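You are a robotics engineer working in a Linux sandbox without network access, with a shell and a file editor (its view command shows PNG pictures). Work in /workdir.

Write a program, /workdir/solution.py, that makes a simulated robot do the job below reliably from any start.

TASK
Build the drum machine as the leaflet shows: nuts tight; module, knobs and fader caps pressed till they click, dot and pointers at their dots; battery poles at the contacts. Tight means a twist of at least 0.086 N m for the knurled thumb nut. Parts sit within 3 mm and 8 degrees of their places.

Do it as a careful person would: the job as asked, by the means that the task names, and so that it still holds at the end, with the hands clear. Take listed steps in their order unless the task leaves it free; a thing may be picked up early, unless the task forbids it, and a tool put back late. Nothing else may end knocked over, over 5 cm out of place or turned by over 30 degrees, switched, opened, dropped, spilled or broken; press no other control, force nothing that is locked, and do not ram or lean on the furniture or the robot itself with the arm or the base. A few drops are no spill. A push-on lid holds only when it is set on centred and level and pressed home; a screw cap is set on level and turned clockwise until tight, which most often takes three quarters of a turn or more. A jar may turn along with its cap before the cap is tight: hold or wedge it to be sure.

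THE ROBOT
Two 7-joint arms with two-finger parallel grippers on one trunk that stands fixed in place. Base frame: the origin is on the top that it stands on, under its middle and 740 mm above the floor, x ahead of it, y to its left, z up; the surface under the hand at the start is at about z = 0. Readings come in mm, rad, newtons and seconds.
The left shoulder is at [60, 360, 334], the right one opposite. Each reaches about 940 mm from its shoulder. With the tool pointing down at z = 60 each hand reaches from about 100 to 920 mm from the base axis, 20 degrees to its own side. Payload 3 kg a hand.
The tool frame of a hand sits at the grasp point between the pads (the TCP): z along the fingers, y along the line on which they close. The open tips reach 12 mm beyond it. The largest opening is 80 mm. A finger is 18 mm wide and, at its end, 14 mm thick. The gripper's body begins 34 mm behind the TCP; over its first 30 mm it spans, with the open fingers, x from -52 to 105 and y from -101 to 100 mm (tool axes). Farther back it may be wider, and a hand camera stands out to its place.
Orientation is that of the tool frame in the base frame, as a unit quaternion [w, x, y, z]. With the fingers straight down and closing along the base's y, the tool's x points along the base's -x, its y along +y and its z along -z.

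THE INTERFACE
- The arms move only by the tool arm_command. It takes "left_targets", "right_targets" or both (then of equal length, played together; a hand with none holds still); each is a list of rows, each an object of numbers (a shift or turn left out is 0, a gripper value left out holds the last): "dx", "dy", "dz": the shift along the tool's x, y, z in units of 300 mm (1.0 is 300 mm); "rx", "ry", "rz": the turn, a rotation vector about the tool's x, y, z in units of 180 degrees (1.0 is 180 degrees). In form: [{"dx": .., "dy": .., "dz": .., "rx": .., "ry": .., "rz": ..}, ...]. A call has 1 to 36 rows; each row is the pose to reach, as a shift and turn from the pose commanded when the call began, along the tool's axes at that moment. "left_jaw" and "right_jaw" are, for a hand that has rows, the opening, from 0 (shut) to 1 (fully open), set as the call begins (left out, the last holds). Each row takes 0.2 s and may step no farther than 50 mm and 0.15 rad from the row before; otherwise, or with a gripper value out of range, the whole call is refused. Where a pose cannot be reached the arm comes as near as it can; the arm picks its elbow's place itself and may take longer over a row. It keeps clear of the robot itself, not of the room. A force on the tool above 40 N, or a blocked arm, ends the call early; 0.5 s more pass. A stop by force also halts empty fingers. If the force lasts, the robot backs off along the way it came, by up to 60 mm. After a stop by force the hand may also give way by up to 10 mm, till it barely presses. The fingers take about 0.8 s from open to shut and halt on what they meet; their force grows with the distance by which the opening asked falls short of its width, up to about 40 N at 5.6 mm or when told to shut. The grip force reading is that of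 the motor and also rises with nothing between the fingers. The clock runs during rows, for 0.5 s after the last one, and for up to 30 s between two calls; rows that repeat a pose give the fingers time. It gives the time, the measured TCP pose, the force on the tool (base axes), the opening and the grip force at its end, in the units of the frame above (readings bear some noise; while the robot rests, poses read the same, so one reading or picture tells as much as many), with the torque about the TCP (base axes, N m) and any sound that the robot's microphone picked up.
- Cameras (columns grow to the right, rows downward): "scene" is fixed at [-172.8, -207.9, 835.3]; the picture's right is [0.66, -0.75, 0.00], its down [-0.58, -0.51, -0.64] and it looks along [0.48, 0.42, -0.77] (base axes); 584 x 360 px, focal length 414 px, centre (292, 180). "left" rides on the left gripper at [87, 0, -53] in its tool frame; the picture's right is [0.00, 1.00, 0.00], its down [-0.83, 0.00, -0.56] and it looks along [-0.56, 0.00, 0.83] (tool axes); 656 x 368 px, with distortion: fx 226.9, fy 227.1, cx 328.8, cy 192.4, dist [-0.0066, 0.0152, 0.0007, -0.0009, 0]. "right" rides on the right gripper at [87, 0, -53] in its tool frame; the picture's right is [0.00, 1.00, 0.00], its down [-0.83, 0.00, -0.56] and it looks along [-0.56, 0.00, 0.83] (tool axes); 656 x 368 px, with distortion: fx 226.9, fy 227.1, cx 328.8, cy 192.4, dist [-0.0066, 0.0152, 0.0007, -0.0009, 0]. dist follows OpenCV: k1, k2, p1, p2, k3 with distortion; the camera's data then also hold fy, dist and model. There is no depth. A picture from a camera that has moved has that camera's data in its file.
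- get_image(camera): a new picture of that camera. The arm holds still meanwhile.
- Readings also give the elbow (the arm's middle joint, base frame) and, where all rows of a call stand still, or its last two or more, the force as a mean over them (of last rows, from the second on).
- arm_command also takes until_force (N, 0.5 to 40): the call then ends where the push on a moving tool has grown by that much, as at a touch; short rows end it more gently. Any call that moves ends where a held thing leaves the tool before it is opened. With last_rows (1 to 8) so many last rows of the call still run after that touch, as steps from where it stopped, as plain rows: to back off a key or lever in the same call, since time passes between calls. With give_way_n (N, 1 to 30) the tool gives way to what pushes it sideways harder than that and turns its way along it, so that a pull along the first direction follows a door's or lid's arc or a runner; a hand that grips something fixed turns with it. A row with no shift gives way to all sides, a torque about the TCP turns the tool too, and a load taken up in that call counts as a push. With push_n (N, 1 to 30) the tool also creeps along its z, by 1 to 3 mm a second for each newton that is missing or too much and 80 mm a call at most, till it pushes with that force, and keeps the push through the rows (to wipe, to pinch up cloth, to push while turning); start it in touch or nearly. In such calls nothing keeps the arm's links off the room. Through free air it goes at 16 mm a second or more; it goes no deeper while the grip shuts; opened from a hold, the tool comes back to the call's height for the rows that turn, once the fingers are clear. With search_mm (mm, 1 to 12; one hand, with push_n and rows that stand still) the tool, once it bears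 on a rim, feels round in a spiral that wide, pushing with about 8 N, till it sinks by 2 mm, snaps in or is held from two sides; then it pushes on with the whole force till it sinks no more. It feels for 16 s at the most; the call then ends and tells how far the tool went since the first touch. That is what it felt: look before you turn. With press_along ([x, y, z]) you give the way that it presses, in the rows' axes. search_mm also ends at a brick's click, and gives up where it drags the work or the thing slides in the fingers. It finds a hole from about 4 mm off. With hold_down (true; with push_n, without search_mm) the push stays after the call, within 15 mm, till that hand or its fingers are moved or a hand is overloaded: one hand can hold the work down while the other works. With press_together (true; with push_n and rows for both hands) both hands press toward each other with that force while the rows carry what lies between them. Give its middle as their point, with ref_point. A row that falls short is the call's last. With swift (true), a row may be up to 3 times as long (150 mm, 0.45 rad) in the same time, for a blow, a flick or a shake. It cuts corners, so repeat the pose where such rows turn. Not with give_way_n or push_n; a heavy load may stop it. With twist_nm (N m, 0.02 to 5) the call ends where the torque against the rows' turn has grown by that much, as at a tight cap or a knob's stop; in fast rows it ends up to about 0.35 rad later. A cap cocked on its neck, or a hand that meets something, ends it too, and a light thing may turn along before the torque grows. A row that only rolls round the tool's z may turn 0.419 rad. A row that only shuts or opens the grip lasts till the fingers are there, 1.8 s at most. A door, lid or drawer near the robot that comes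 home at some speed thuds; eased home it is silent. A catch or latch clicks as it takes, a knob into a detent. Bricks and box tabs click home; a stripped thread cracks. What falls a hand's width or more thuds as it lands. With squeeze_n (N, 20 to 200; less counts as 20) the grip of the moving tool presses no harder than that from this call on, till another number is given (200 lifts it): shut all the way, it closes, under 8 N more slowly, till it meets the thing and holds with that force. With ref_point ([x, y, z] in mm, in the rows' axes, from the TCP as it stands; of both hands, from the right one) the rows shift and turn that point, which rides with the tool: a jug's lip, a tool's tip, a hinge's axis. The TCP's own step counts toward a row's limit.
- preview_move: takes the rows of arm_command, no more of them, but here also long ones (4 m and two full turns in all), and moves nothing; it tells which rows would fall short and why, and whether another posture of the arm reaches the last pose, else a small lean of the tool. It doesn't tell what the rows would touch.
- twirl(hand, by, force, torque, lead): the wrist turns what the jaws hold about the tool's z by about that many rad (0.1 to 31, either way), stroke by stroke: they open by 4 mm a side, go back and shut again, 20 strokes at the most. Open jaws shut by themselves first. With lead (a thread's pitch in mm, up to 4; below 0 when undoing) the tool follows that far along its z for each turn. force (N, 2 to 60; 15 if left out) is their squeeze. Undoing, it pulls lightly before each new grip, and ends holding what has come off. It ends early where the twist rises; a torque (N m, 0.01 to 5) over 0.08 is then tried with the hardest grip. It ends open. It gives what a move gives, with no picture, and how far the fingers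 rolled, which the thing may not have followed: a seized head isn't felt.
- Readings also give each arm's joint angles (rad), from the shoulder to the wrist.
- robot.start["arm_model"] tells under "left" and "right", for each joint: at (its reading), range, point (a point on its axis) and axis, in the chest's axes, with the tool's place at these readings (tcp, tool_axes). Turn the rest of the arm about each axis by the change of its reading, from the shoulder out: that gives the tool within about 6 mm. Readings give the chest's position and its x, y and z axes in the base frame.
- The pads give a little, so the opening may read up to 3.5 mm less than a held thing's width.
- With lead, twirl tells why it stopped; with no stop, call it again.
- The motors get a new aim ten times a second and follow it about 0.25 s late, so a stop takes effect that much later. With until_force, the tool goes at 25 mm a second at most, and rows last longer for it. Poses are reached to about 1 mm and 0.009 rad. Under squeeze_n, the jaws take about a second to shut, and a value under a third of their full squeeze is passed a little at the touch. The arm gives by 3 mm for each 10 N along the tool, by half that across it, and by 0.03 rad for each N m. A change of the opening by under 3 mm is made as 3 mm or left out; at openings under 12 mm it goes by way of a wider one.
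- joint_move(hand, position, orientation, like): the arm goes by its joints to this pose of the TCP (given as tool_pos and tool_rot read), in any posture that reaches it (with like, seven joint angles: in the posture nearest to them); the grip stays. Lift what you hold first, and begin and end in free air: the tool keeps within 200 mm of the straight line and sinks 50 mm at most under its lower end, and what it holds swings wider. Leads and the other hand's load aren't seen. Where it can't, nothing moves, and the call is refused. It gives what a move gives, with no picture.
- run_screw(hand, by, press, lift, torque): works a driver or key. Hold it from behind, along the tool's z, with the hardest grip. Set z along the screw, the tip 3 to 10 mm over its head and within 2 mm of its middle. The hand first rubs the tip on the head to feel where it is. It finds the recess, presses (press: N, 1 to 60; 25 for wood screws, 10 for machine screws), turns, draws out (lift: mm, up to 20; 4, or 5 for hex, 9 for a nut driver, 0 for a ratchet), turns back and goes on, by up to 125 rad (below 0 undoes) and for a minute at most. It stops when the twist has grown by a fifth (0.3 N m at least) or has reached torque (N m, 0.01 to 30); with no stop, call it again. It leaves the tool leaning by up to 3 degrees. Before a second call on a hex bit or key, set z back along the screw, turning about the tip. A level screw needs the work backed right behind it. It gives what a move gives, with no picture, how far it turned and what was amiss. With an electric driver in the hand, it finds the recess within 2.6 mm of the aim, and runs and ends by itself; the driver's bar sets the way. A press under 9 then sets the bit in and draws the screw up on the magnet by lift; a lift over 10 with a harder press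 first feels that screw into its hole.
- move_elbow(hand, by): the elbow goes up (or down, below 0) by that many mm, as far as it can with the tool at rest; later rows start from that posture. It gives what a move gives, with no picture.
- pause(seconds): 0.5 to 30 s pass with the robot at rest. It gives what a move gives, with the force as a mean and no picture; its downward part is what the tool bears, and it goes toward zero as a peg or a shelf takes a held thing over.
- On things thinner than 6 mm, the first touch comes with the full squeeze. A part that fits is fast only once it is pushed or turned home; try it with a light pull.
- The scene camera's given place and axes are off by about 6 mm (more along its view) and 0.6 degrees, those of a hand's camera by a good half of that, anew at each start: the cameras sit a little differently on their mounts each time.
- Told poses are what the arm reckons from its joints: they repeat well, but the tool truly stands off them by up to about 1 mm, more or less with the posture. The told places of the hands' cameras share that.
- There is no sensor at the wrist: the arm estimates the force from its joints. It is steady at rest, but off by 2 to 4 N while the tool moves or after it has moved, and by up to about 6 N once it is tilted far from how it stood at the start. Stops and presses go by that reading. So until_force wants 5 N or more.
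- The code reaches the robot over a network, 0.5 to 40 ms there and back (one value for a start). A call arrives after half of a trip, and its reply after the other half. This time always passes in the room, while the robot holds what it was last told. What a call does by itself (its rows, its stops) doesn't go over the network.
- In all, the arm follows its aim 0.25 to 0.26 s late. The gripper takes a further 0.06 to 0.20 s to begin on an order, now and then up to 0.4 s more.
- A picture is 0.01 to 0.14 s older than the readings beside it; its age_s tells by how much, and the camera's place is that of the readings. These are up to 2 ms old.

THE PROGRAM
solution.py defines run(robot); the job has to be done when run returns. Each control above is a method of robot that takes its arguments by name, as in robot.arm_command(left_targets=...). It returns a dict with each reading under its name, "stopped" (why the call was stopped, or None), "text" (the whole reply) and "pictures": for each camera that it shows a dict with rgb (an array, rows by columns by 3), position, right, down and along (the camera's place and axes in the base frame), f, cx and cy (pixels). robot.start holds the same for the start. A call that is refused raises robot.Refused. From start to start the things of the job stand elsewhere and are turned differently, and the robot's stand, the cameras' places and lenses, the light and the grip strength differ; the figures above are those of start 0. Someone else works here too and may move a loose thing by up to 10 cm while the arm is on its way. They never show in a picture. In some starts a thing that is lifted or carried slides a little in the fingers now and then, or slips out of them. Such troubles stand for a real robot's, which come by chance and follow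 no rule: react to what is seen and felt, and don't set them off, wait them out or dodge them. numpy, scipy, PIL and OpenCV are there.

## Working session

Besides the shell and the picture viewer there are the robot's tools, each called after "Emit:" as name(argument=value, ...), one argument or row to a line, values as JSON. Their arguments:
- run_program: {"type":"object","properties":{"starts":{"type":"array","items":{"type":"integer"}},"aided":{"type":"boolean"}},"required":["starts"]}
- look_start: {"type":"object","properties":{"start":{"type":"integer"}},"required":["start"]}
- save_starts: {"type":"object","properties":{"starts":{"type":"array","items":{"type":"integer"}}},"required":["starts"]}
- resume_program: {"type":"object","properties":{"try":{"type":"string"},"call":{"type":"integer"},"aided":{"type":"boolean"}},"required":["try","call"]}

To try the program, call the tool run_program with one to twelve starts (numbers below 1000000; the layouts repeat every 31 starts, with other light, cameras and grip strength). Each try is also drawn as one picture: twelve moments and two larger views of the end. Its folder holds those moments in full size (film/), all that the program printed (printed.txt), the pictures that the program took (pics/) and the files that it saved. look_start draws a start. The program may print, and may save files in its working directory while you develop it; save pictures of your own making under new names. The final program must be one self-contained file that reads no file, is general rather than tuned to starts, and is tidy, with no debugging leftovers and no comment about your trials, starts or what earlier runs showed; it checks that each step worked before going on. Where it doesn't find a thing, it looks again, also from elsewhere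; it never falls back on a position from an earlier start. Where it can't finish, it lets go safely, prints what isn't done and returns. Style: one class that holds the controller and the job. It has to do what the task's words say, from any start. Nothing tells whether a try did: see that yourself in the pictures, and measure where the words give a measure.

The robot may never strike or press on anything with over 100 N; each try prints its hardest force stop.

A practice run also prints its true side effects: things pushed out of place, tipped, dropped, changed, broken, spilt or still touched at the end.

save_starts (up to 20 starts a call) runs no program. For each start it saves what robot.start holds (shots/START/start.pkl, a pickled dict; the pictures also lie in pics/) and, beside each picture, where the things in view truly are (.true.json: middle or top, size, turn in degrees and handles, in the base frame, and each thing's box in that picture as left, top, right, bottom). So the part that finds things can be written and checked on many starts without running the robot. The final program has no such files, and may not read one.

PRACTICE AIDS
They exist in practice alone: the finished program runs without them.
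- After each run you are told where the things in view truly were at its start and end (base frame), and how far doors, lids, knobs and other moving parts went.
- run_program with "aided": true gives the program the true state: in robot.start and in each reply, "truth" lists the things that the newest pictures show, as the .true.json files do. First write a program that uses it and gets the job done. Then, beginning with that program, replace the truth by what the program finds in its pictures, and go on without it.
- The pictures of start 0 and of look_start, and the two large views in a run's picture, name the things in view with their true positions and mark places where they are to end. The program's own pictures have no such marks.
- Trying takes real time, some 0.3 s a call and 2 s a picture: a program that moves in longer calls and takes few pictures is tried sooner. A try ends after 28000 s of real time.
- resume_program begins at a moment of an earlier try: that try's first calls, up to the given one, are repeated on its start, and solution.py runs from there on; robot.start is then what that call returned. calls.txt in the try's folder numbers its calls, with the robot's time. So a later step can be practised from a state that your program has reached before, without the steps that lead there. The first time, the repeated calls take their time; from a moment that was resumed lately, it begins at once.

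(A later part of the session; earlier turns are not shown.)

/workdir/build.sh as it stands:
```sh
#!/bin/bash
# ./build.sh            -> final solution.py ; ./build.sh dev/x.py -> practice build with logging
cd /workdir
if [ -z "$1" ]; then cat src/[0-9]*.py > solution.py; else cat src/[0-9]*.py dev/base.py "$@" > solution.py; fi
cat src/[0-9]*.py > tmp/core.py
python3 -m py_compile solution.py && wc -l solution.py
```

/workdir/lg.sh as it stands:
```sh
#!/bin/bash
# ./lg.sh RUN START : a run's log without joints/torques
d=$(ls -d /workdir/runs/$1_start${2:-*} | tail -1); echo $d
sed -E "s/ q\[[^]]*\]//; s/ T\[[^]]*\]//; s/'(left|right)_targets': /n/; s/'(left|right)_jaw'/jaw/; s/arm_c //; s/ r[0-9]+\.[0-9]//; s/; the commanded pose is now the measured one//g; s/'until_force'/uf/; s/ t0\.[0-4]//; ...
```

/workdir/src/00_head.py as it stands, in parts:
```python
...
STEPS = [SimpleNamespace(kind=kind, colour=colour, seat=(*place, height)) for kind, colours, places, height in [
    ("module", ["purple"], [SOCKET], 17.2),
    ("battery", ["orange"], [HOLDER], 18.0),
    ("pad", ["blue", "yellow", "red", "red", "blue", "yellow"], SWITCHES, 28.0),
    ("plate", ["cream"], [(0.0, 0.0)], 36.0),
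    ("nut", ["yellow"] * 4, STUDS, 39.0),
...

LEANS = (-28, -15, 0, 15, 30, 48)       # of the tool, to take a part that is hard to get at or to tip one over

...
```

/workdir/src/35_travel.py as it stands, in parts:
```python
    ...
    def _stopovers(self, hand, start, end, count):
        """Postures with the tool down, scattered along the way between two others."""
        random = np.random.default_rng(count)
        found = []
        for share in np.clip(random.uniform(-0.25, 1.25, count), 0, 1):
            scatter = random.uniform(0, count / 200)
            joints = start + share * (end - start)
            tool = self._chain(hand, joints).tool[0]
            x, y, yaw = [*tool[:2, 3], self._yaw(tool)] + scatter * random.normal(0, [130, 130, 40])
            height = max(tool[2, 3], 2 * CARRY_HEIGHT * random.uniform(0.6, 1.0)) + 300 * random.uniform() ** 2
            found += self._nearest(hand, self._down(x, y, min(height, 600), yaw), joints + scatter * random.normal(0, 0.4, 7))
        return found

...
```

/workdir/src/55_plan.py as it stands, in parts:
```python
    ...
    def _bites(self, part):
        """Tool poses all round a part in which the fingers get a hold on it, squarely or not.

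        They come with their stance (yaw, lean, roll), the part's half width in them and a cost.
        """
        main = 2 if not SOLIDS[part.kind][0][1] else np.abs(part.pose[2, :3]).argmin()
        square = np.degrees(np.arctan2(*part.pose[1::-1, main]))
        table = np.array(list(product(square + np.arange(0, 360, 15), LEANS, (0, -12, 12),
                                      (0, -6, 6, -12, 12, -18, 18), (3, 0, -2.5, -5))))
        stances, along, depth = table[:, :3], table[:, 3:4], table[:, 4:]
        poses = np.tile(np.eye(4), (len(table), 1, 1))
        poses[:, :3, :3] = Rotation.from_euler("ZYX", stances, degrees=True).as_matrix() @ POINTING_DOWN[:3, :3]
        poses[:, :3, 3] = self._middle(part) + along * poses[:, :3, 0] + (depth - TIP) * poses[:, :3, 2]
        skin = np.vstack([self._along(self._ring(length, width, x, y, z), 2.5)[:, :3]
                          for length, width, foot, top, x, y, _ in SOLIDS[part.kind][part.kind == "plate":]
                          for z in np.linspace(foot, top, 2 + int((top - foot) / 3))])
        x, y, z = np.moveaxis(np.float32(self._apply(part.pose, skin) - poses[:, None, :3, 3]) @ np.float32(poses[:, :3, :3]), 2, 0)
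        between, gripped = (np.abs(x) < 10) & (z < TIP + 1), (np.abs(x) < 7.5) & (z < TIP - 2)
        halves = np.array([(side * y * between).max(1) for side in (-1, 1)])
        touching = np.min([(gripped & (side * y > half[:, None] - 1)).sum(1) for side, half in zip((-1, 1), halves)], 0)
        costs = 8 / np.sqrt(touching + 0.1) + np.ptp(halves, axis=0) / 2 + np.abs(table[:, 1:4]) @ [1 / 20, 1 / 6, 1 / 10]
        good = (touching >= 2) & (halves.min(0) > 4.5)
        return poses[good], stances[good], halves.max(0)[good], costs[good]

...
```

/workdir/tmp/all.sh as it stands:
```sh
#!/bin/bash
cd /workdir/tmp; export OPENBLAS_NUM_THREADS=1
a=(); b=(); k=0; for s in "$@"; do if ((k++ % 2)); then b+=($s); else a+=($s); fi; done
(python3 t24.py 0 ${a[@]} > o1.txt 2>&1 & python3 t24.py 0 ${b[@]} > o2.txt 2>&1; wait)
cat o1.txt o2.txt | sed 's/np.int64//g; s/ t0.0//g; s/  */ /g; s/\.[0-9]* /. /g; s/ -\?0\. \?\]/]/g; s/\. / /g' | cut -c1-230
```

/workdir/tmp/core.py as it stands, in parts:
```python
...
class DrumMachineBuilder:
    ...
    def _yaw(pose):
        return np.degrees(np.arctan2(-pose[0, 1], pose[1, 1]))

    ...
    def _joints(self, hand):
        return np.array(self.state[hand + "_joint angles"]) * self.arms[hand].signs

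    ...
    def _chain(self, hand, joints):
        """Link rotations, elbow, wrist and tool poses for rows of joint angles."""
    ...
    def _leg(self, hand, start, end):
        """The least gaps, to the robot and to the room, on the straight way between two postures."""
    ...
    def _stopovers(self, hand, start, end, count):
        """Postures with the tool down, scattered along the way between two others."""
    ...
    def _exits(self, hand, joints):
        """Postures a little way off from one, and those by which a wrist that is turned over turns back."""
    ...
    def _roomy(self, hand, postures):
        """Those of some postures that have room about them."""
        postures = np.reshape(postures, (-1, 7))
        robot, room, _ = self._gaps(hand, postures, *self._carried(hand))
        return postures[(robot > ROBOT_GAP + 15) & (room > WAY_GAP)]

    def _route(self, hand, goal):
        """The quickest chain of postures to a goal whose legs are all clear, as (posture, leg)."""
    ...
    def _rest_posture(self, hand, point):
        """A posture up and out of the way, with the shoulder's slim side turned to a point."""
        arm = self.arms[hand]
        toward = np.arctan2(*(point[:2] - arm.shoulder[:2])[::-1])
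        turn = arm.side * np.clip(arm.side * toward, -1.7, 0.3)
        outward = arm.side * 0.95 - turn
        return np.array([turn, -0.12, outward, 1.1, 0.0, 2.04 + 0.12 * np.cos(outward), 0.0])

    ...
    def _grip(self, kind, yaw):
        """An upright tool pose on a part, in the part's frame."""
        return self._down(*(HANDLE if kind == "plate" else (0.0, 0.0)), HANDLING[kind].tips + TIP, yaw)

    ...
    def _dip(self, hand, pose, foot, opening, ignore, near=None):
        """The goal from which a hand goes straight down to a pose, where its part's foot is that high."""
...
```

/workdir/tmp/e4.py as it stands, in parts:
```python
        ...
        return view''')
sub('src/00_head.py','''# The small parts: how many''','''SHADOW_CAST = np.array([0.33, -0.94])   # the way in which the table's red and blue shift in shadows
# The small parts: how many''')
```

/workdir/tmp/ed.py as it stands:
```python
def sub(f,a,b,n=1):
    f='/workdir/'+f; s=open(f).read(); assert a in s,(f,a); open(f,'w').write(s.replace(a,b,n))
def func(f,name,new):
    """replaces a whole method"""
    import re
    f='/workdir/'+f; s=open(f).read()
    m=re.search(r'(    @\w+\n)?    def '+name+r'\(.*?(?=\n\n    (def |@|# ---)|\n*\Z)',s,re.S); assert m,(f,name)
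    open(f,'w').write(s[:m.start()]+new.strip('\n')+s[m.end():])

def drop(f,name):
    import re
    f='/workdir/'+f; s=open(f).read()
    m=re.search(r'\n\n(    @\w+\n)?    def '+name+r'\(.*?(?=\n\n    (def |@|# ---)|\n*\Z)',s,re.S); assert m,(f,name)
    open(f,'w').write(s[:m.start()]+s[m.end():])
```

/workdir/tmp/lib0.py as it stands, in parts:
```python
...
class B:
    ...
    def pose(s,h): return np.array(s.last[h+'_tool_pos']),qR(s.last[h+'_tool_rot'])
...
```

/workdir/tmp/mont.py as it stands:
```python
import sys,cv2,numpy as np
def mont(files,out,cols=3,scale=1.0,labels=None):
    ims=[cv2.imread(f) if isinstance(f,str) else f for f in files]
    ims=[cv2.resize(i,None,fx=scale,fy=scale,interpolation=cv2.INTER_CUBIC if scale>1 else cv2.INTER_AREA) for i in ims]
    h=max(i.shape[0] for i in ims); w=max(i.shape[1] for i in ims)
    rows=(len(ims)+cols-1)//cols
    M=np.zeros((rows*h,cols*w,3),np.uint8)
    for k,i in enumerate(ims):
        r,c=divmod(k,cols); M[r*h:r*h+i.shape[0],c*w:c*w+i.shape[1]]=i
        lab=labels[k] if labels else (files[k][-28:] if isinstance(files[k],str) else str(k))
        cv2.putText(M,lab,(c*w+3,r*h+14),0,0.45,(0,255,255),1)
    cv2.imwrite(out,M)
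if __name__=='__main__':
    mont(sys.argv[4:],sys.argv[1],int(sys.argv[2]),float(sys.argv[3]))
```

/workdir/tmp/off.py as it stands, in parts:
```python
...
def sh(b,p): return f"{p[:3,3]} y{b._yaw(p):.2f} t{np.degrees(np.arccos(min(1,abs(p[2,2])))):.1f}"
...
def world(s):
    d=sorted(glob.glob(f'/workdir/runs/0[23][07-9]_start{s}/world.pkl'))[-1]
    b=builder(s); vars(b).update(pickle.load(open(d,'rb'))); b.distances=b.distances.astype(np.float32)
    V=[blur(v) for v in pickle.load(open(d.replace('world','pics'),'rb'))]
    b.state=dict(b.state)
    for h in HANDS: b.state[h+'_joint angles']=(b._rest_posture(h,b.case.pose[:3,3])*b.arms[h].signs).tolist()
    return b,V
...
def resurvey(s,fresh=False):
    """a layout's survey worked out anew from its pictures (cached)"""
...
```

```bash
cd /workdir/tmp && python3 - <<'E'
from ed import *
sub('src/00_head.py','LEANS = (-28, -15, 0, 15, 30, 48)    ','LEANS = (-28, -20, -12, 0, 15, 30, 48)')
sub('src/55_plan.py','LEANS, (0, -12, 12),','LEANS, (0, -10, 10, -20, 20),')
E
cd .. && ./build.sh && cd tmp && time ./all.sh $(seq 0 30) > o3.txt;  grep -v "RELAY.*c[0-5]\.[0-9]/[0-6] .*cost [0-8] " o3.txt | grep -v "^[0-9]* [lr]* case" | cut -c1-210; grep -c RELAY o3.txt
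```

```text
2046 solution.py
 0 nut yellow RELAY left [ 180 -123.] y-0 grip [-3 -0 17.59] y-165 t15 w29 c3.4/4 -> [180 -60.] y-0 [r2] [l2] [l1 tilt15] [l2] [r2] [l1] [r3r] right cost 12 pick [180 -60.] q5 0.0->-1 stroke ((55), (45))
 2 nut yellow RELAY right [595 22.] y-0 grip [-1 -2 17.74] y60 t12 w29 c3.4/3 -> [480 60.] y-0 [r2] [r1] [r1] [l1] [r2r] right cost 10 pick [480 60.] q5 -0.0->-1 stroke ((55), (45))
 6 pad blue RELAY right [ 176 -300.] y18 grip [ 6 6 16.83] y45 t48 w53 c8.1/10 -> [ 400 -260.] y18 [l2] [r2] [r1 tilt48] [r1 tilt47] [l1] [r1] right cost 1 pick [ 400 -260.] q5 -0.0->-0.0
 8 pad red RELAY right [ 156 -498.] y60 grip [-12 12 20.18] y180 t48 w64 c9.6/10 -> [ 300 -320.] y90 [r2] [r2 tilt48] [r3] [l2] [r1] [l1] left cost 2 pick [ 300 -320.] q5 0.0->0.0
 10 nut yellow RELAY right [453 -86.] y-0 grip [ 2 3 17.28] y-120 t20 w29 c4.0/4 -> [420 -40.] y-0 [r1 tilt20] [r1 tilt20] [r1 tilt20] [l1] [r2r] right cost 11 pick [420 -40.] q5 -0.0->-1 stroke ((55), (45))
 12 battery orange [l1] [l3] left cost 4 pick [398 447.] q5 0.0->1.2
 12 pad red RELAY right [172 255.] y30 grip [-2 -2 22.77] y87 t15 w45 c6.8/8 -> [360 40.] y30 [l1] [r1r tilt15] [r1r tilt15] [r1 tilt15] [l1] [r1r] right cost 2 pick [360 40.] q5 0.0->-0.3
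 12 pad blue RELAY left [ 79 -18.] y60 grip [ -0 -12 20.18] y-90 t48 w42 c6.0/6 -> [180 0.] y30 [r2r] [l2] [l1 tilt47] [l2] [r2] [l1] [r1r] right cost 3 pick [180.] q5 0.0->0.0
 12 nut yellow [l1] [r1] [l1] [r3r] right cost 10 pick [185 77.] q5 -0.0->-1 stroke ((55), (50))
 16 nut yellow LEEWAY TROUBLE no relay [array([ 183.53, -398.57])]
16 llrrrlllrlll!llllll case [313 -26.] y-81 cpu 18
 18 pad red [r2] [l2] [l3] left cost 6 pick [ 60 -122.] q5 0.0->1.3
 18 knob teal [r2]
 from [304 774 685.95] y54 t6 [-0 -0 1 1 0 2.] rob 389 room 271 tame True
 to [ 402 -243 92 ] y-130 [-1 0 0 1 -0 0 1.22] rob 218 room 26 tame True
 direct rob 218 room -88 tame False other [ 0 -0 -1 1 0 2.] held False
 TROUBLE the left hand has no clear way
18 rlrrrlllrlllrrrr!rr case [270 84.] y-90 cpu 28
 20 nut yellow RELAY right [ 195 -358.] y-0 grip [ 1 1 16.48] y45 t48 w29 c7.1/9 -> [ 320 -200.] y-0 [l2] [r2] [r1 tilt48] [r1 tilt47] [l1] [r1] right cost 2 pick [ 320 -200.] q5 -0.0->-0 stroke ((15), (240))
 22 nut yellow [r1] [l1] [l2] left cost 5 pick [ 224 -225.] q5 -0.0->1 stroke ((110), (145))
 24 battery orange [r3] [l1] [l3] left cost 13 pick [491 613.] q5 0.0->-2.5
 24 pad red RELAY left [109 -57.] y60 grip [-0 -2 20.54] y90 t12 w42 c3.1/4 -> [280 100.] y60 [r2r] [l2] [l1] [l1] [l3r] left cost 12 pick [280 100.] q5 -0.0->-2.5
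 24 pad blue [l5r] [r3r] [l1r] [r3r] right cost 12 pick [ 82 167.] q5 0.0->-0.7
 24 pad yellow [l1r] [r2r] [l1] [r3r] right cost 25 pick [225 43.] q5 -0.0->-1.7
 24 plate cream [r4r] [l2] [l3r] left cost 6 pick [234 639.] q5 0.0->1.3
 24 nut yellow [l2] [r2] [l1] [r1r] right cost 12 pick [256 -84.] q5 0.0->0 stroke ((20), (50))
 24 nut yellow RELAY left [432 -90.] y-0 grip [ 0 4 17.28] y-90 t20 w29 c4.7/5 -> [420 -60.] y-0 [l1 tilt19] [l1 tilt20] [l1 tilt20] [l3r] left cost 13 pick [420 -60.] q5 0.0->2 stroke ((145), (110))
 24 cap orange [r2] [l2] [l3r] left cost 7 pick [398 83.] q5 0.0->1.3
 26 pad red [r2] [l2] [l3] left cost 6 pick [ 108 -159.] q5 -0.0->1.3
 26 pad blue RELAY right [ 169 -300.] y78 grip [12 0 20.18] y0 t48 w42 c7.6/11 -> [ 380 -200.] y78 [l4] [r2] [r2 tilt52] [r1 tilt47] [l1] [r1] right cost 1 pick [ 380 -200.] q5 -0.0->0.0
 28 pad blue RELAY left [ 52 -248.] y66 grip [18 0 18.18] y-180 t28 w42 c7.1/9 -> [ 400 -100.] y66 [r2] [l3] [r1] [l2r tilt28] [l1 tilt27] [r1] [l1] left cost 0 pick [ 400 -100.] q5 0.0->0.0
 30 battery orange [r2] [l2] [l3] left cost 4 pick [576 310.] q5 -0.0->0.9
 3 pad red [r2] [l2] [l2] left cost 5 pick [ 169 -135.] q5 -0.0->1.2
 7 plate cream [l1] [l3] left cost 3 pick [371 416.] q5 0.0->0.8
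 9 pad yellow [r2 tilt31] [l1] [r2] right cost 7 pick [ 219 -170.] q5 -2.0->-0.0
 13 battery orange [l2] [l2] left cost 3 pick [459 363.] q5 -0.8->0.0
 13 cap orange [r2]
 from [310 782 678.76] y54 t6 [-0 -0 1 1 0 2.] rob 389 room 271 tame True
 to [ 470 -262 90 ] y-132 [-1 0 0 1 -0 0 1.32] rob 273 room 21 tame True
 direct rob 273 room -60 tame False other [ 0 -0 -1 1 0 2.] held False
 TROUBLE the left hand has no clear way
13 lllllrrlrrrrrrrrrr! case [301 84.] y-93 cpu 18
 15 pad yellow [l1] [l2] left cost 2 pick [443 133.] q5 -0.0->0.8
 17 plate cream [l2] [r2] [r2r] right cost 4 pick [142 167.] q5 0.0->-0.8
 23 plate cream [l2] [l3r] left cost 6 pick [300 411.] q5 2.0->0.0
 23 nut yellow RELAY right [ 621 -165.] y-0 grip [ 0 -4 19.63] y90 t20 w29 c5.9/7 -> [ 540 -200.] y-0 [l2] [r2] [r1 tilt20] [r1 tilt19] [r2] right cost 1 pick [ 540 -200.] q5 -0.0->0 stroke ((95), (160))
124
real	7m20.988s
user	13m10.715s
sys	0m33.525s
```

```bash
cd /workdir/tmp && cat > t69.py <<'E'
from off import *
import time
b,V=resurvey(18); K=[t.kind for t in STEPS]; b.loose=[o for o in b.loose if K.index(o.kind)>=5]
p=min(b.loose,key=lambda p:np.hypot(p.pose[0,3]-402,p.pose[1,3]+243))
def setq(h,q): b.state[h+'_joint angles']=(q*b.arms[h].signs).tolist()
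setq('right',b._rest_posture('right',p.pose[:3,3])); b.state['left_width']=25
g=b._dip('left',p.pose@b._grip('knob',230),0,30,[p]); print(g.joints,sh(b,g.pose))
st=b._joints('left'); print(st)
for n,Q in (('exits',b._exits('left',g.joints)),('stop',b._stopovers('left',st,g.joints,50))):
    R=b._roomy('left',Q); print(n,len(Q),len(R))
    for q in R[:22]:
        l=b._leg('left',q,g.joints); m=b._leg('left',st,q); print('  ',b._chain('left',q).tool[0][:3,3].round(),q,'to goal',round(l.room),l.tame,'from start',round(m.room),m.tame)
t=time.time()
try: print(len(b._route('left',g.joints)))
except Exception as e: print(e)
print(time.time()-t)
E
python3 t69.py
```

```text
[-1.07  0.74  0.02  1.61 -0.01  0.79  1.22] [ 402.47 -243.2    92.  ] y-130.00 t0.0
[-0.92 -0.12  1.87  1.1   0.    2.    0.  ]
exits 18 10
   [ 332. -243.  137.] [-1.15  0.58  0.    1.77 -0.    0.8   1.12] to goal 23 True from start -55 False
   [ 332. -173.   92.] [-1.12  0.51  0.02  2.03 -0.02  0.6   1.18] to goal 26 True from start -57 False
   [ 332. -173.  137.] [-1.13  0.42  0.03  2.04 -0.02  0.69  1.18] to goal 26 True from start -46 False
   [ 402. -243.   92.] [-1.07  0.74  0.02  1.61 -0.01  0.79  1.22] to goal 26 True from start -82 False
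   [ 402. -243.  137.] [-1.07  0.67  0.02  1.61 -0.01  0.86  1.22] to goal 26 True from start -72 False
   [ 402. -173.   92.] [-1.02  0.59  0.02  1.89 -0.02  0.66  1.28] to goal 26 True from start -76 False
   [ 402. -173.  137.] [-1.03  0.5   0.03  1.89 -0.02  0.74  1.28] to goal 26 True from start -65 False
   [ 472. -243.   92.] [-0.98  0.86  0.01  1.4  -0.01  0.89  1.3 ] to goal 26 True from start -102 False
   [ 472. -243.  137.] [-0.98  0.79  0.01  1.4  -0.01  0.95  1.3 ] to goal 26 True from start -92 False
   [ 472. -173.  137.] [-0.92  0.61  0.01  1.71 -0.01  0.82  1.36] to goal 24 True from start -87 False
stop 46 32
   [ 506. -234.  220.] [-1.03  0.74  0.15  1.28 -0.11  1.14  1.32] to goal 26 True from start -78 False
   [ 400. -243.  192.] [-1.08  0.58  0.03  1.6  -0.02  0.96  1.2 ] to goal 26 True from start -59 False
   [ 403. -224.  128.] [-1.1   0.64  0.06  1.69 -0.05  0.81  1.1 ] to goal 26 True from start -68 False
   [423. 759. 600.] [-1.09 -0.11  1.83  1.33  0.11  1.78 -0.02] to goal -72 False from start 194 True
   [310. 774. 600.] [-0.92  0.32  2.19  1.54 -0.26  1.78  0.34] to goal -101 False from start 271 True
   [483. 669. 600.] [-0.8  -0.11  1.33  1.4   0.11  1.77  0.06] to goal -69 False from start 151 True
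   [ 410. -236.  219.] [-1.13  0.55  0.11  1.59 -0.07  1.01  1.2 ] to goal 26 True from start -52 False
   [615. 450. 600.] [-0.78  0.24  1.15  1.21 -0.23  1.82  0.6 ] to goal -88 False from start 31 True
   [567. 588. 600.] [-0.59  0.21  1.2   1.25 -0.21  1.81  0.42] to goal -102 False from start 79 True
   [349. 777. 600.] [-1.01  0.17  2.11  1.46 -0.15  1.77  0.1 ] to goal -94 False from start 259 True
   [363. 804. 600.] [-0.82 -0.18  1.63  1.34  0.18  1.79  0.12] to goal -84 False from start 257 True
   [ 415. -265.  289.] [-1.09  0.58  0.05  1.35 -0.03  1.21  1.18] to goal 26 True from start -42 False
   [ 439. -251.  273.] [-0.93  0.59 -0.11  1.37  0.07  1.18  0.88] to goal 26 True from start -47 False
   [322. 767. 600.] [-1.03  0.29  2.24  1.55 -0.23  1.77  0.1 ] to goal -93 False from start 271 True
   [625. 508. 600.] [-0.49  0.34  1.04  1.07 -0.31  1.87  0.46] to goal -114 False from start 21 True
   [304. 764. 600.] [-0.93  0.38  2.24  1.58 -0.3   1.79  0.38] to goal -99 False from start 271 True
   [420. 709. 600.] [-1.08  0.26  2.07  1.48 -0.23  1.78  0.36] to goal -91 False from start 208 True
   [439. 697. 600.] [-1.08  0.24  2.01  1.46 -0.22  1.78  0.38] to goal -91 False from start 194 True
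   [567. 575. 600.] [-0.7   0.21  1.29  1.27 -0.2   1.81  0.36] to goal -95 False from start 79 True
   [ 495. -193.  165.] [-1.    0.66  0.12  1.55 -0.09  0.94  1.18] to goal 26 True from start -81 False
   [ 494. -197.  181.] [-0.96  0.64  0.06  1.53 -0.05  0.97  1.16] to goal 26 True from start -79 False
   [322. 790. 600.] [-0.95  0.2   2.13  1.48 -0.17  1.77 -0.06] to goal -94 False from start 271 True
the left hand has no clear way
4.089668035507202
```

```bash
cd /workdir/tmp && python3 - <<'E'
from ed import *
sub('src/35_travel.py','''        found = []
        for share in np.clip(random.uniform(-0.25, 1.25, count), 0, 1):''','''        ends = self._chain(hand, [start, end]).tool[:, :2, 3]
        found = []
        for share in np.clip(random.uniform(-0.25, 1.25, count), 0, 1):''')
sub('src/35_travel.py','''            x, y, yaw = [*tool[:2, 3], self._yaw(tool)] + scatter''','''            place = tool[:2, 3] + random.uniform() * ([1 - share, share] @ ends - tool[:2, 3])
            x, y, yaw = [*place, self._yaw(tool)] + scatter''')
E
cd .. && ./build.sh && cd tmp && python3 t69.py | tail -2; ./all.sh 13 18 24 23 | grep -v RELAY; cat ../dev/e20.py ../dev/which.py; cat ../sm.sh ../dg.sh
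```

```text
2048 solution.py
2
0.7716069221496582
 13 battery orange [l2] [l2] left cost 3 pick [459 363.] q5 -0.8->0.0
13 lllllrrlrrrrrrrrrrl case [301 84.] y-93 cpu 14
 24 battery orange [r2] [l1] [l3] left cost 13 pick [491 613.] q5 0.0->-2.5
 24 pad blue [l5r] [r3r] [l1r] [r3r] right cost 12 pick [ 82 167.] q5 0.0->-0.7
 24 pad yellow [l1r] [r2r] [l1]
 from [224 42 98 ] y156 [ 1 0 0 2 -0 0 -1.53] rob 190 room 69 tame True
 to [220 302 98 ] y159 [ 0 1 1 1 -1 1 -0.83] rob 37 room 20 tame True
 direct rob -84 room -53 tame False other [-0 -0 1 1 0 2.] held True
 TROUBLE the right hand has no clear way
 24 plate cream [r2] [l2] [l3r] left cost 6 pick [234 639.] q5 0.0->1.3
 24 nut yellow [l2] [r2] [l1] [r1r] right cost 12 pick [256 -84.] q5 0.0->0 stroke ((20), (50))
 24 cap orange [r2] [l2] [l3r] left cost 7 pick [398 83.] q5 0.0->1.3
 24 cap orange [l4r] [r2] [r1] right cost 1 pick [394 125.] q5 0.0->-0.0
24 rlrrrlr!llrllllrrlr case [295 320.] y-110 cpu 40
 18 pad red [r2] [l2] [l2r] left cost 6 pick [ 60 -122.] q5 0.0->1.3
18 rlrrrlllrlllrrrrlrr case [270 84.] y-90 cpu 22
 23 plate cream [l2] [l3r] left cost 6 pick [300 411.] q5 2.0->0.0
23 llllllllllllrrrrlrr case [293 63.] y-88 cpu 14


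class E20(E):
    """Lets parts fall over the case on purpose, to practise getting them back."""
    MAXTROUBLE = 1000
    LIMIT = 1500

    def main(self):
        s = which(self.robot); self.rng = np.random.default_rng(s + SEED)
        keep, self.drops = PLANS[s]
        self.ids = {id(st): i for i, st in enumerate(STEPS)}
        STEPS[:] = [STEPS[i] for i in keep]
        self._complete(self._survey)
        while self._undone() and time.time() - self.t0 < self.LIMIT:
            step = self._undone()[0]; self.troubles = 0; self.MAXTROUBLE = 5 + self.drops.get(self.ids[id(step)], 0)
            try:
                self._complete(self._attempt)
            except Exception:
                self.log('GIVEUP', step.kind, traceback.format_exc()[-400:]); STEPS.remove(step); self.MAXTROUBLE = 1000
                self.placed = None; self.lost = None
                for h in HANDS:
                    if self.held[h]: self._put_aside(h)
                    self._draw_up(h)
                if step.kind == 'plate': break
            self.barred, self.placed, self.misgivings = [], None, 0

    def _deliver(self, hand, step):
        i = self.ids[id(step)]
        if self.drops.get(i, 0) > 0 and not self.held[hand].thing.astray:
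            self.drops[i] -= 1
            seating = self._cheapest(self._seatings(hand, step))
            for _ in range(20):
                x, y = self.rng.uniform(-1, 1, 2) * ([110, 85] if step.kind != 'plate' else [90, 70] if self.drops[i] else [8, 8])
                pose = self._shifted(self.case.pose @ self._pose(x, y, CARRY_HEIGHT, self.rng.uniform(-30, 30) * (step.kind != 'plate' or self.drops[i])) @ seating.grip)
                goal = self._reach(hand, [pose], *self._carried(hand), near=self._joints(hand), other_joints=self._rest_posture(self._other(hand), pose[:3, 3]))
                if goal and goal.cost < 6: break
            self._take_over(hand, pose[:3, 3]); self._travel(goal)
            self.log('DROP', step.kind, round(x), round(y))
            held = self.held[hand]; self.held[hand] = None
            self._jaws(hand, held.width + 4)
            self._jaws(hand, 0)
            self.lost = SimpleNamespace(thing=held.thing, hand=hand); self.shaken = True
            raise self.Trouble('dropped on purpose')
        return super()._deliver(hand, step)


SEED = 0
EARLY = (range(8), {0: 3, 1: 3, 2: 1, 4: 1, 6: 1, 7: 2})
LATE = ([2, 3, 4, 5, 6, 7, 8, 9, 13, 14, 17], {8: 2, 9: 2, 13: 2, 14: 1, 17: 2})
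PLANS = {14: EARLY, 2: EARLY, 3: LATE, 6: LATE}
JOB = E20


def which(robot):
    """The layout of this start (practice only)."""
    import glob
    for f in glob.glob('/workdir/shots/*/start.pkl'):
        st = pickle.load(open(f, 'rb'))
        if np.allclose(st['left_tool_pos'] + st['right_tool_pos'], robot.start['left_tool_pos'] + robot.start['right_tool_pos'], atol=0.3):
            return int(f.split('/')[-2])
#!/bin/bash
# ./sm.sh RUN START.. : what went unusually in a run
r=$1; shift
for s in "$@"; do echo "== $s"; ./lg.sh $r $s | awk '/^STEP/{st=$2" "$3; if(st==last) next; last=st; n++; tm=$5} /TROUBLE|SLIP|RELAY|GONE|NEW|MOVED|REFUSED|Error|FOUND.*None|VERIFY.*BAD|out of reach|thud|crack|SEARCH/{print "["st"] "$0} /real time/{print "last step", st, tm, $0}' | cut -c1-${W:-170}; done
#!/bin/bash
# ./dg.sh RUN START : digest of a run
./lg.sh $1 $2 | awk 'f||/^STEP/{f=1;print}' | grep -v '^ #\|^ fit\|RELAY\|ALIGNED\|HOLD\|HELD\|MOVED\|HOVER\|TRUTH drum m\|^SEARCH' | sed -E 's/@.*//; s/cpu [0-9.]+$//; s/ astray//; s/real [0-9]+ call/c/' | cut -c1-${W:-130}
```

```bash
cd /workdir
ls runs/033_start14; cat runs/033_start14/printed.txt | head; ./build.sh dev/xlib.py dev/full.py
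```

```text
calls.txt
film
film.png
log.txt
pics
pics.pkl
printed.txt
solution.py
world.pkl
2360 solution.py
```

Emit:
run_program(
  starts=[78,86,88,90],
  aided=true,
)

```text
start 78: the program ran to its end; ended at 1513 s after 839 calls; force stops 1, the hardest at 40 N; side effects: none; picture: runs/040_start78/film.png
truly, at the start (base frame, mm): drum machine case middle [314.0, -26.0, 26.0], turned -82.0 degrees; square battery middle [482.0, 86.0, 9.0], turned -118.0 degrees; red drum pad middle [356.0, -260.0, 9.0], turned -65.0 degrees; blue drum pad middle [526.0, -337.0, 9.0], turned 127.0 degrees; yellow drum pad middle [470.0, 19.0, 9.0], turned 84.0 degrees; blue drum pad middle [197.0, -329.0, 9.0], turned 139.0 degrees; yellow drum pad middle [481.0, -95.0, 9.0], turned 41.0 degrees; red drum pad middle [190.0, -235.0, 9.0], turned -69.0 degrees; face plate middle [295.0, 256.0, 9.0], turned -146.0 degrees; sound module middle [494.0, 246.0, 8.0], turned -65.0 degrees; knurled thumb nut middle [263.0, -256.0, 6.0], turned 3.0 degrees; knurled thumb nut middle [277.0, -192.0, 6.0], turned 73.0 degrees; knurled thumb nut middle [183.0, -399.0, 6.0], turned 75.0 degrees; black pointer knob middle [340.0, -188.0, 9.0], turned 29.0 degrees; teal pointer knob middle [260.0, -301.0, 9.0], turned 19.0 degrees; black pointer knob middle [461.0, -295.0, 9.0], turned -28.0 degrees
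truly, at the end (base frame, mm): drum machine case middle [310.0, -26.0, 26.0], turned -82.0 degrees; red drum pad middle [298.0, -71.0, 37.0], turned -82.0 degrees; blue drum pad middle [287.0, 14.0, 37.0], turned -172.0 degrees; yellow drum pad middle [252.0, -77.0, 37.0], turned 8.0 degrees; blue drum pad middle [247.0, -35.0, 37.0], turned -172.0 degrees; yellow drum pad middle [292.0, -28.0, 37.0], turned 98.0 degrees; red drum pad middle [241.0, 8.0, 37.0], turned -82.0 degrees; face plate middle [310.0, -26.0, 45.0], turned -82.0 degrees; knurled thumb nut middle [397.0, -107.0, 45.0], turned -108.0 degrees; knurled thumb nut middle [248.0, -127.0, 45.0], turned 108.0 degrees; knurled thumb nut middle [372.0, 75.0, 45.0], turned 146.0 degrees; knurled thumb nut middle [183.0, -399.0, 6.0], turned 75.0 degrees; black pointer knob middle [340.0, -188.0, 9.0], turned 29.0 degrees; teal pointer knob middle [260.0, -301.0, 9.0], turned 19.0 degrees; fader cap middle [468.0, -168.0, 7.0], turned 60.0 degrees; yellow block middle [310.0, -443.0, 25.0], turned -95.0 degrees
ubles')
                                        ^^^^^^^^^^^^^^^^^^^^^^^^^^^^^^^^^^^^^^^
RuntimeError: too many troubles

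start 86: the program ran to its end; ended at 434 s after 264 calls; force stops 0; side effects: none; picture: runs/040_start86/film.png
truly, at the start (base frame, mm): drum machine case middle [295.0, 320.0, 26.0], turned -111.0 degrees; square battery middle [484.0, 619.0, 9.0], turned -43.0 degrees; red drum pad middle [111.0, -58.0, 9.0], turned 54.0 degrees; yellow drum pad middle [226.0, 43.0, 9.0], turned -116.0 degrees; blue drum pad middle [489.0, 204.0, 9.0], turned -89.0 degrees; yellow drum pad middle [519.0, -3.0, 9.0], turned 99.0 degrees; red drum pad middle [285.0, 121.0, 9.0], turned 34.0 degrees; face plate middle [217.0, 617.0, 9.0], turned -38.0 degrees; sound module middle [455.0, 332.0, 8.0], turned -110.0 degrees; knurled thumb nut middle [433.0, -90.0, 6.0], turned -85.0 degrees; knurled thumb nut middle [242.0, -30.0, 6.0], turned -14.0 degrees; knurled thumb nut middle [354.0, -70.0, 6.0], turned -32.0 degrees; knurled thumb nut middle [257.0, -83.0, 6.0], turned 56.0 degrees; black pointer knob middle [355.0, 132.0, 9.0], turned -66.0 degrees; teal pointer knob middle [321.0, -23.0, 9.0], turned -85.0 degrees; black pointer knob middle [301.0, 34.0, 9.0], turned -35.0 degrees
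truly, at the end (base frame, mm): drum machine case middle [295.0, 321.0, 26.0], turned -111.0 degrees; square battery middle [335.0, 340.0, 27.0], turned -111.0 degrees; red drum pad middle [251.0, 384.0, 37.0], turned -111.0 degrees; blue drum pad middle [294.0, 367.0, 37.0], turned -111.0 degrees; yellow drum pad middle [226.0, 43.0, 9.0], turned -116.0 degrees; blue drum pad middle [232.0, 345.0, 40.0], turned -111.0 degrees; yellow drum pad middle [279.0, 327.0, 37.0], turned 159.0 degrees; red drum pad middle [263.0, 287.0, 37.0], turned 69.0 degrees; face plate middle [217.0, 617.0, 9.0], turned -38.0 degrees; sound module middle [306.0, 267.0, 25.0], turned -111.0 degrees; knurled thumb nut middle [433.0, -90.0, 6.0], turned -85.0 degrees; knurled thumb nut middle [242.0, -30.0, 6.0], turned -14.0 degrees; knurled thumb nut middle [354.0, -70.0, 6.0], turned -32.0 degrees; knurled thumb nut middle [257.0, -83.0, 6.0], turned 56.0 degrees; black pointer knob middle [355.0, 132.0, 9.0], turned -66.0 degrees; teal pointer knob middle [321.0, -23.0, 9.0], turned -85.0 degrees
ubles')
                                        ^^^^^^^^^^^^^^^^^^^^^^^^^^^^^^^^^^^^^^^
RuntimeError: too many troubles

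start 88: the program ran to its end; ended at 1207 s after 650 calls; force stops 1, the hardest at 40 N; side effects: none; picture: runs/040_start88/film.png
truly, at the start (base frame, mm): drum machine case middle [308.0, 101.0, 26.0], turned -85.0 degrees; square battery middle [438.0, 401.0, 9.0], turned -113.0 degrees; red drum pad middle [478.0, 75.0, 9.0], turned 168.0 degrees; blue drum pad middle [171.0, -302.0, 9.0], turned -103.0 degrees; yellow drum pad middle [243.0, -183.0, 9.0], turned 163.0 degrees; face plate middle [267.0, 375.0, 9.0], turned -156.0 degrees; sound module middle [578.0, 363.0, 8.0], turned 33.0 degrees; knurled thumb nut middle [450.0, 141.0, 6.0], turned 93.0 degrees; knurled thumb nut middle [460.0, 9.0, 6.0], turned 58.0 degrees; knurled thumb nut middle [400.0, -146.0, 6.0], turned 92.0 degrees; black pointer knob middle [457.0, -34.0, 9.0], turned -61.0 degrees; teal pointer knob middle [358.0, -133.0, 9.0], turned -47.0 degrees; teal pointer knob middle [441.0, -239.0, 9.0], turned -29.0 degrees; fader cap middle [498.0, -111.0, 7.0], turned -122.0 degrees; fader cap middle [457.0, -169.0, 7.0], turned -60.0 degrees; drum machine leaflet middle [629.0, 85.0, 133.0], turned -90.0 degrees
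truly, at the end (base frame, mm): drum machine case middle [318.0, 68.0, 26.0], turned -87.0 degrees; square battery middle [345.0, 100.0, 27.0], turned -87.0 degrees; red drum pad middle [303.0, 24.0, 37.0], turned -87.0 degrees; blue drum pad middle [255.0, 64.0, 37.0], turned -87.0 degrees; yellow drum pad middle [257.0, 22.0, 37.0], turned -177.0 degrees; blue drum pad middle [298.0, 109.0, 37.0], turned -177.0 degrees; yellow drum pad middle [300.0, 67.0, 37.0], turned 93.0 degrees; red drum pad middle [253.0, 107.0, 37.0], turned -177.0 degrees; face plate middle [319.0, 68.0, 45.0], turned -87.0 degrees; sound module middle [350.0, 23.0, 25.0], turned -88.0 degrees; knurled thumb nut middle [398.0, -21.0, 45.0], turned 152.0 degrees; knurled thumb nut middle [389.0, 163.0, 45.0], turned 78.0 degrees; knurled thumb nut middle [239.0, 156.0, 45.0], turned 129.0 degrees; knurled thumb nut middle [248.0, -28.0, 45.0], turned 135.0 degrees; black pointer knob middle [384.0, 125.0, 49.0], turned -90.0 degrees; teal pointer knob middle [385.0, 89.0, 49.0], turned -83.0 degrees

start 90: the program ran to its end; ended at 583 s after 349 calls; force stops 0; side effects: none; picture: runs/040_start90/film.png
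truly, at the start (base frame, mm): drum machine case middle [264.0, 126.0, 26.0], turned -6.0 degrees; square battery middle [452.0, 216.0, 9.0], turned 97.0 degrees; red drum pad middle [292.0, -97.0, 9.0], turned -107.0 degrees; blue drum pad middle [53.0, -248.0, 9.0], turned -108.0 degrees; yellow drum pad middle [224.0, -129.0, 9.0], turned 156.0 degrees; blue drum pad middle [366.0, -116.0, 9.0], turned 4.0 degrees; yellow drum pad middle [535.0, -262.0, 9.0], turned -6.0 degrees; red drum pad middle [439.0, 47.0, 9.0], turned -91.0 degrees; face plate middle [316.0, 409.0, 9.0], turned -58.0 degrees; sound module middle [468.0, 117.0, 8.0], turned 115.0 degrees; knurled thumb nut middle [439.0, -17.0, 6.0], turned -171.0 degrees; knurled thumb nut middle [473.0, -150.0, 6.0], turned 160.0 degrees; knurled thumb nut middle [379.0, -186.0, 6.0], turned -132.0 degrees; knurled thumb nut middle [349.0, -273.0, 6.0], turned 149.0 degrees; black pointer knob middle [240.0, -28.0, 9.0], turned -81.0 degrees; teal pointer knob middle [420.0, -229.0, 9.0], turned -62.0 degrees
truly, at the end (base frame, mm): drum machine case middle [263.0, 125.0, 26.0], turned -6.0 degrees; red drum pad middle [214.0, 66.0, 37.0], turned -96.0 degrees; blue drum pad middle [53.0, -248.0, 9.0], turned -108.0 degrees; yellow drum pad middle [224.0, -129.0, 9.0], turned 156.0 degrees; yellow drum pad middle [261.0, 107.0, 37.0], turned 84.0 degrees; red drum pad middle [304.0, 103.0, 37.0], turned -96.0 degrees; face plate middle [316.0, 409.0, 9.0], turned -58.0 degrees; sound module middle [312.0, 149.0, 25.0], turned -6.0 degrees; knurled thumb nut middle [439.0, -17.0, 6.0], turned -171.0 degrees; knurled thumb nut middle [473.0, -150.0, 6.0], turned 160.0 degrees; knurled thumb nut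 middle [379.0, -186.0, 6.0], turned -132.0 degrees; knurled thumb nut middle [349.0, -273.0, 6.0], turned 149.0 degrees; black pointer knob middle [240.0, -28.0, 9.0], turned -81.0 degrees; teal pointer knob middle [420.0, -229.0, 9.0], turned -62.0 degrees; black pointer knob middle [327.0, -45.0, 9.0], turned -59.0 degrees; teal pointer knob middle [409.0, -276.0, 9.0], turned 37.0 degrees
ubles')
                                        ^^^^^^^^^^^^^^^^^^^^^^^^^^^^^^^^^^^^^^^
RuntimeError: too many troubles
```

```bash
cd /workdir; W=230 ./sm.sh 40 78 86 88 90 | uniq | head -120
```

```text
== 78
== 86
== 88
== 90ls: cannot access '/workdir/runs/40_start78': No such file or directory
sed: can't read /log.txt: No such file or directory
ls: cannot access '/workdir/runs/40_start86': No such file or directory
sed: can't read /log.txt: No such file or directory
ls: cannot access '/workdir/runs/40_start88': No such file or directory
sed: can't read /log.txt: No such file or directory
ls: cannot access '/workdir/runs/40_start90': No such file or directory
sed: can't read /log.txt: No such file or directory
```

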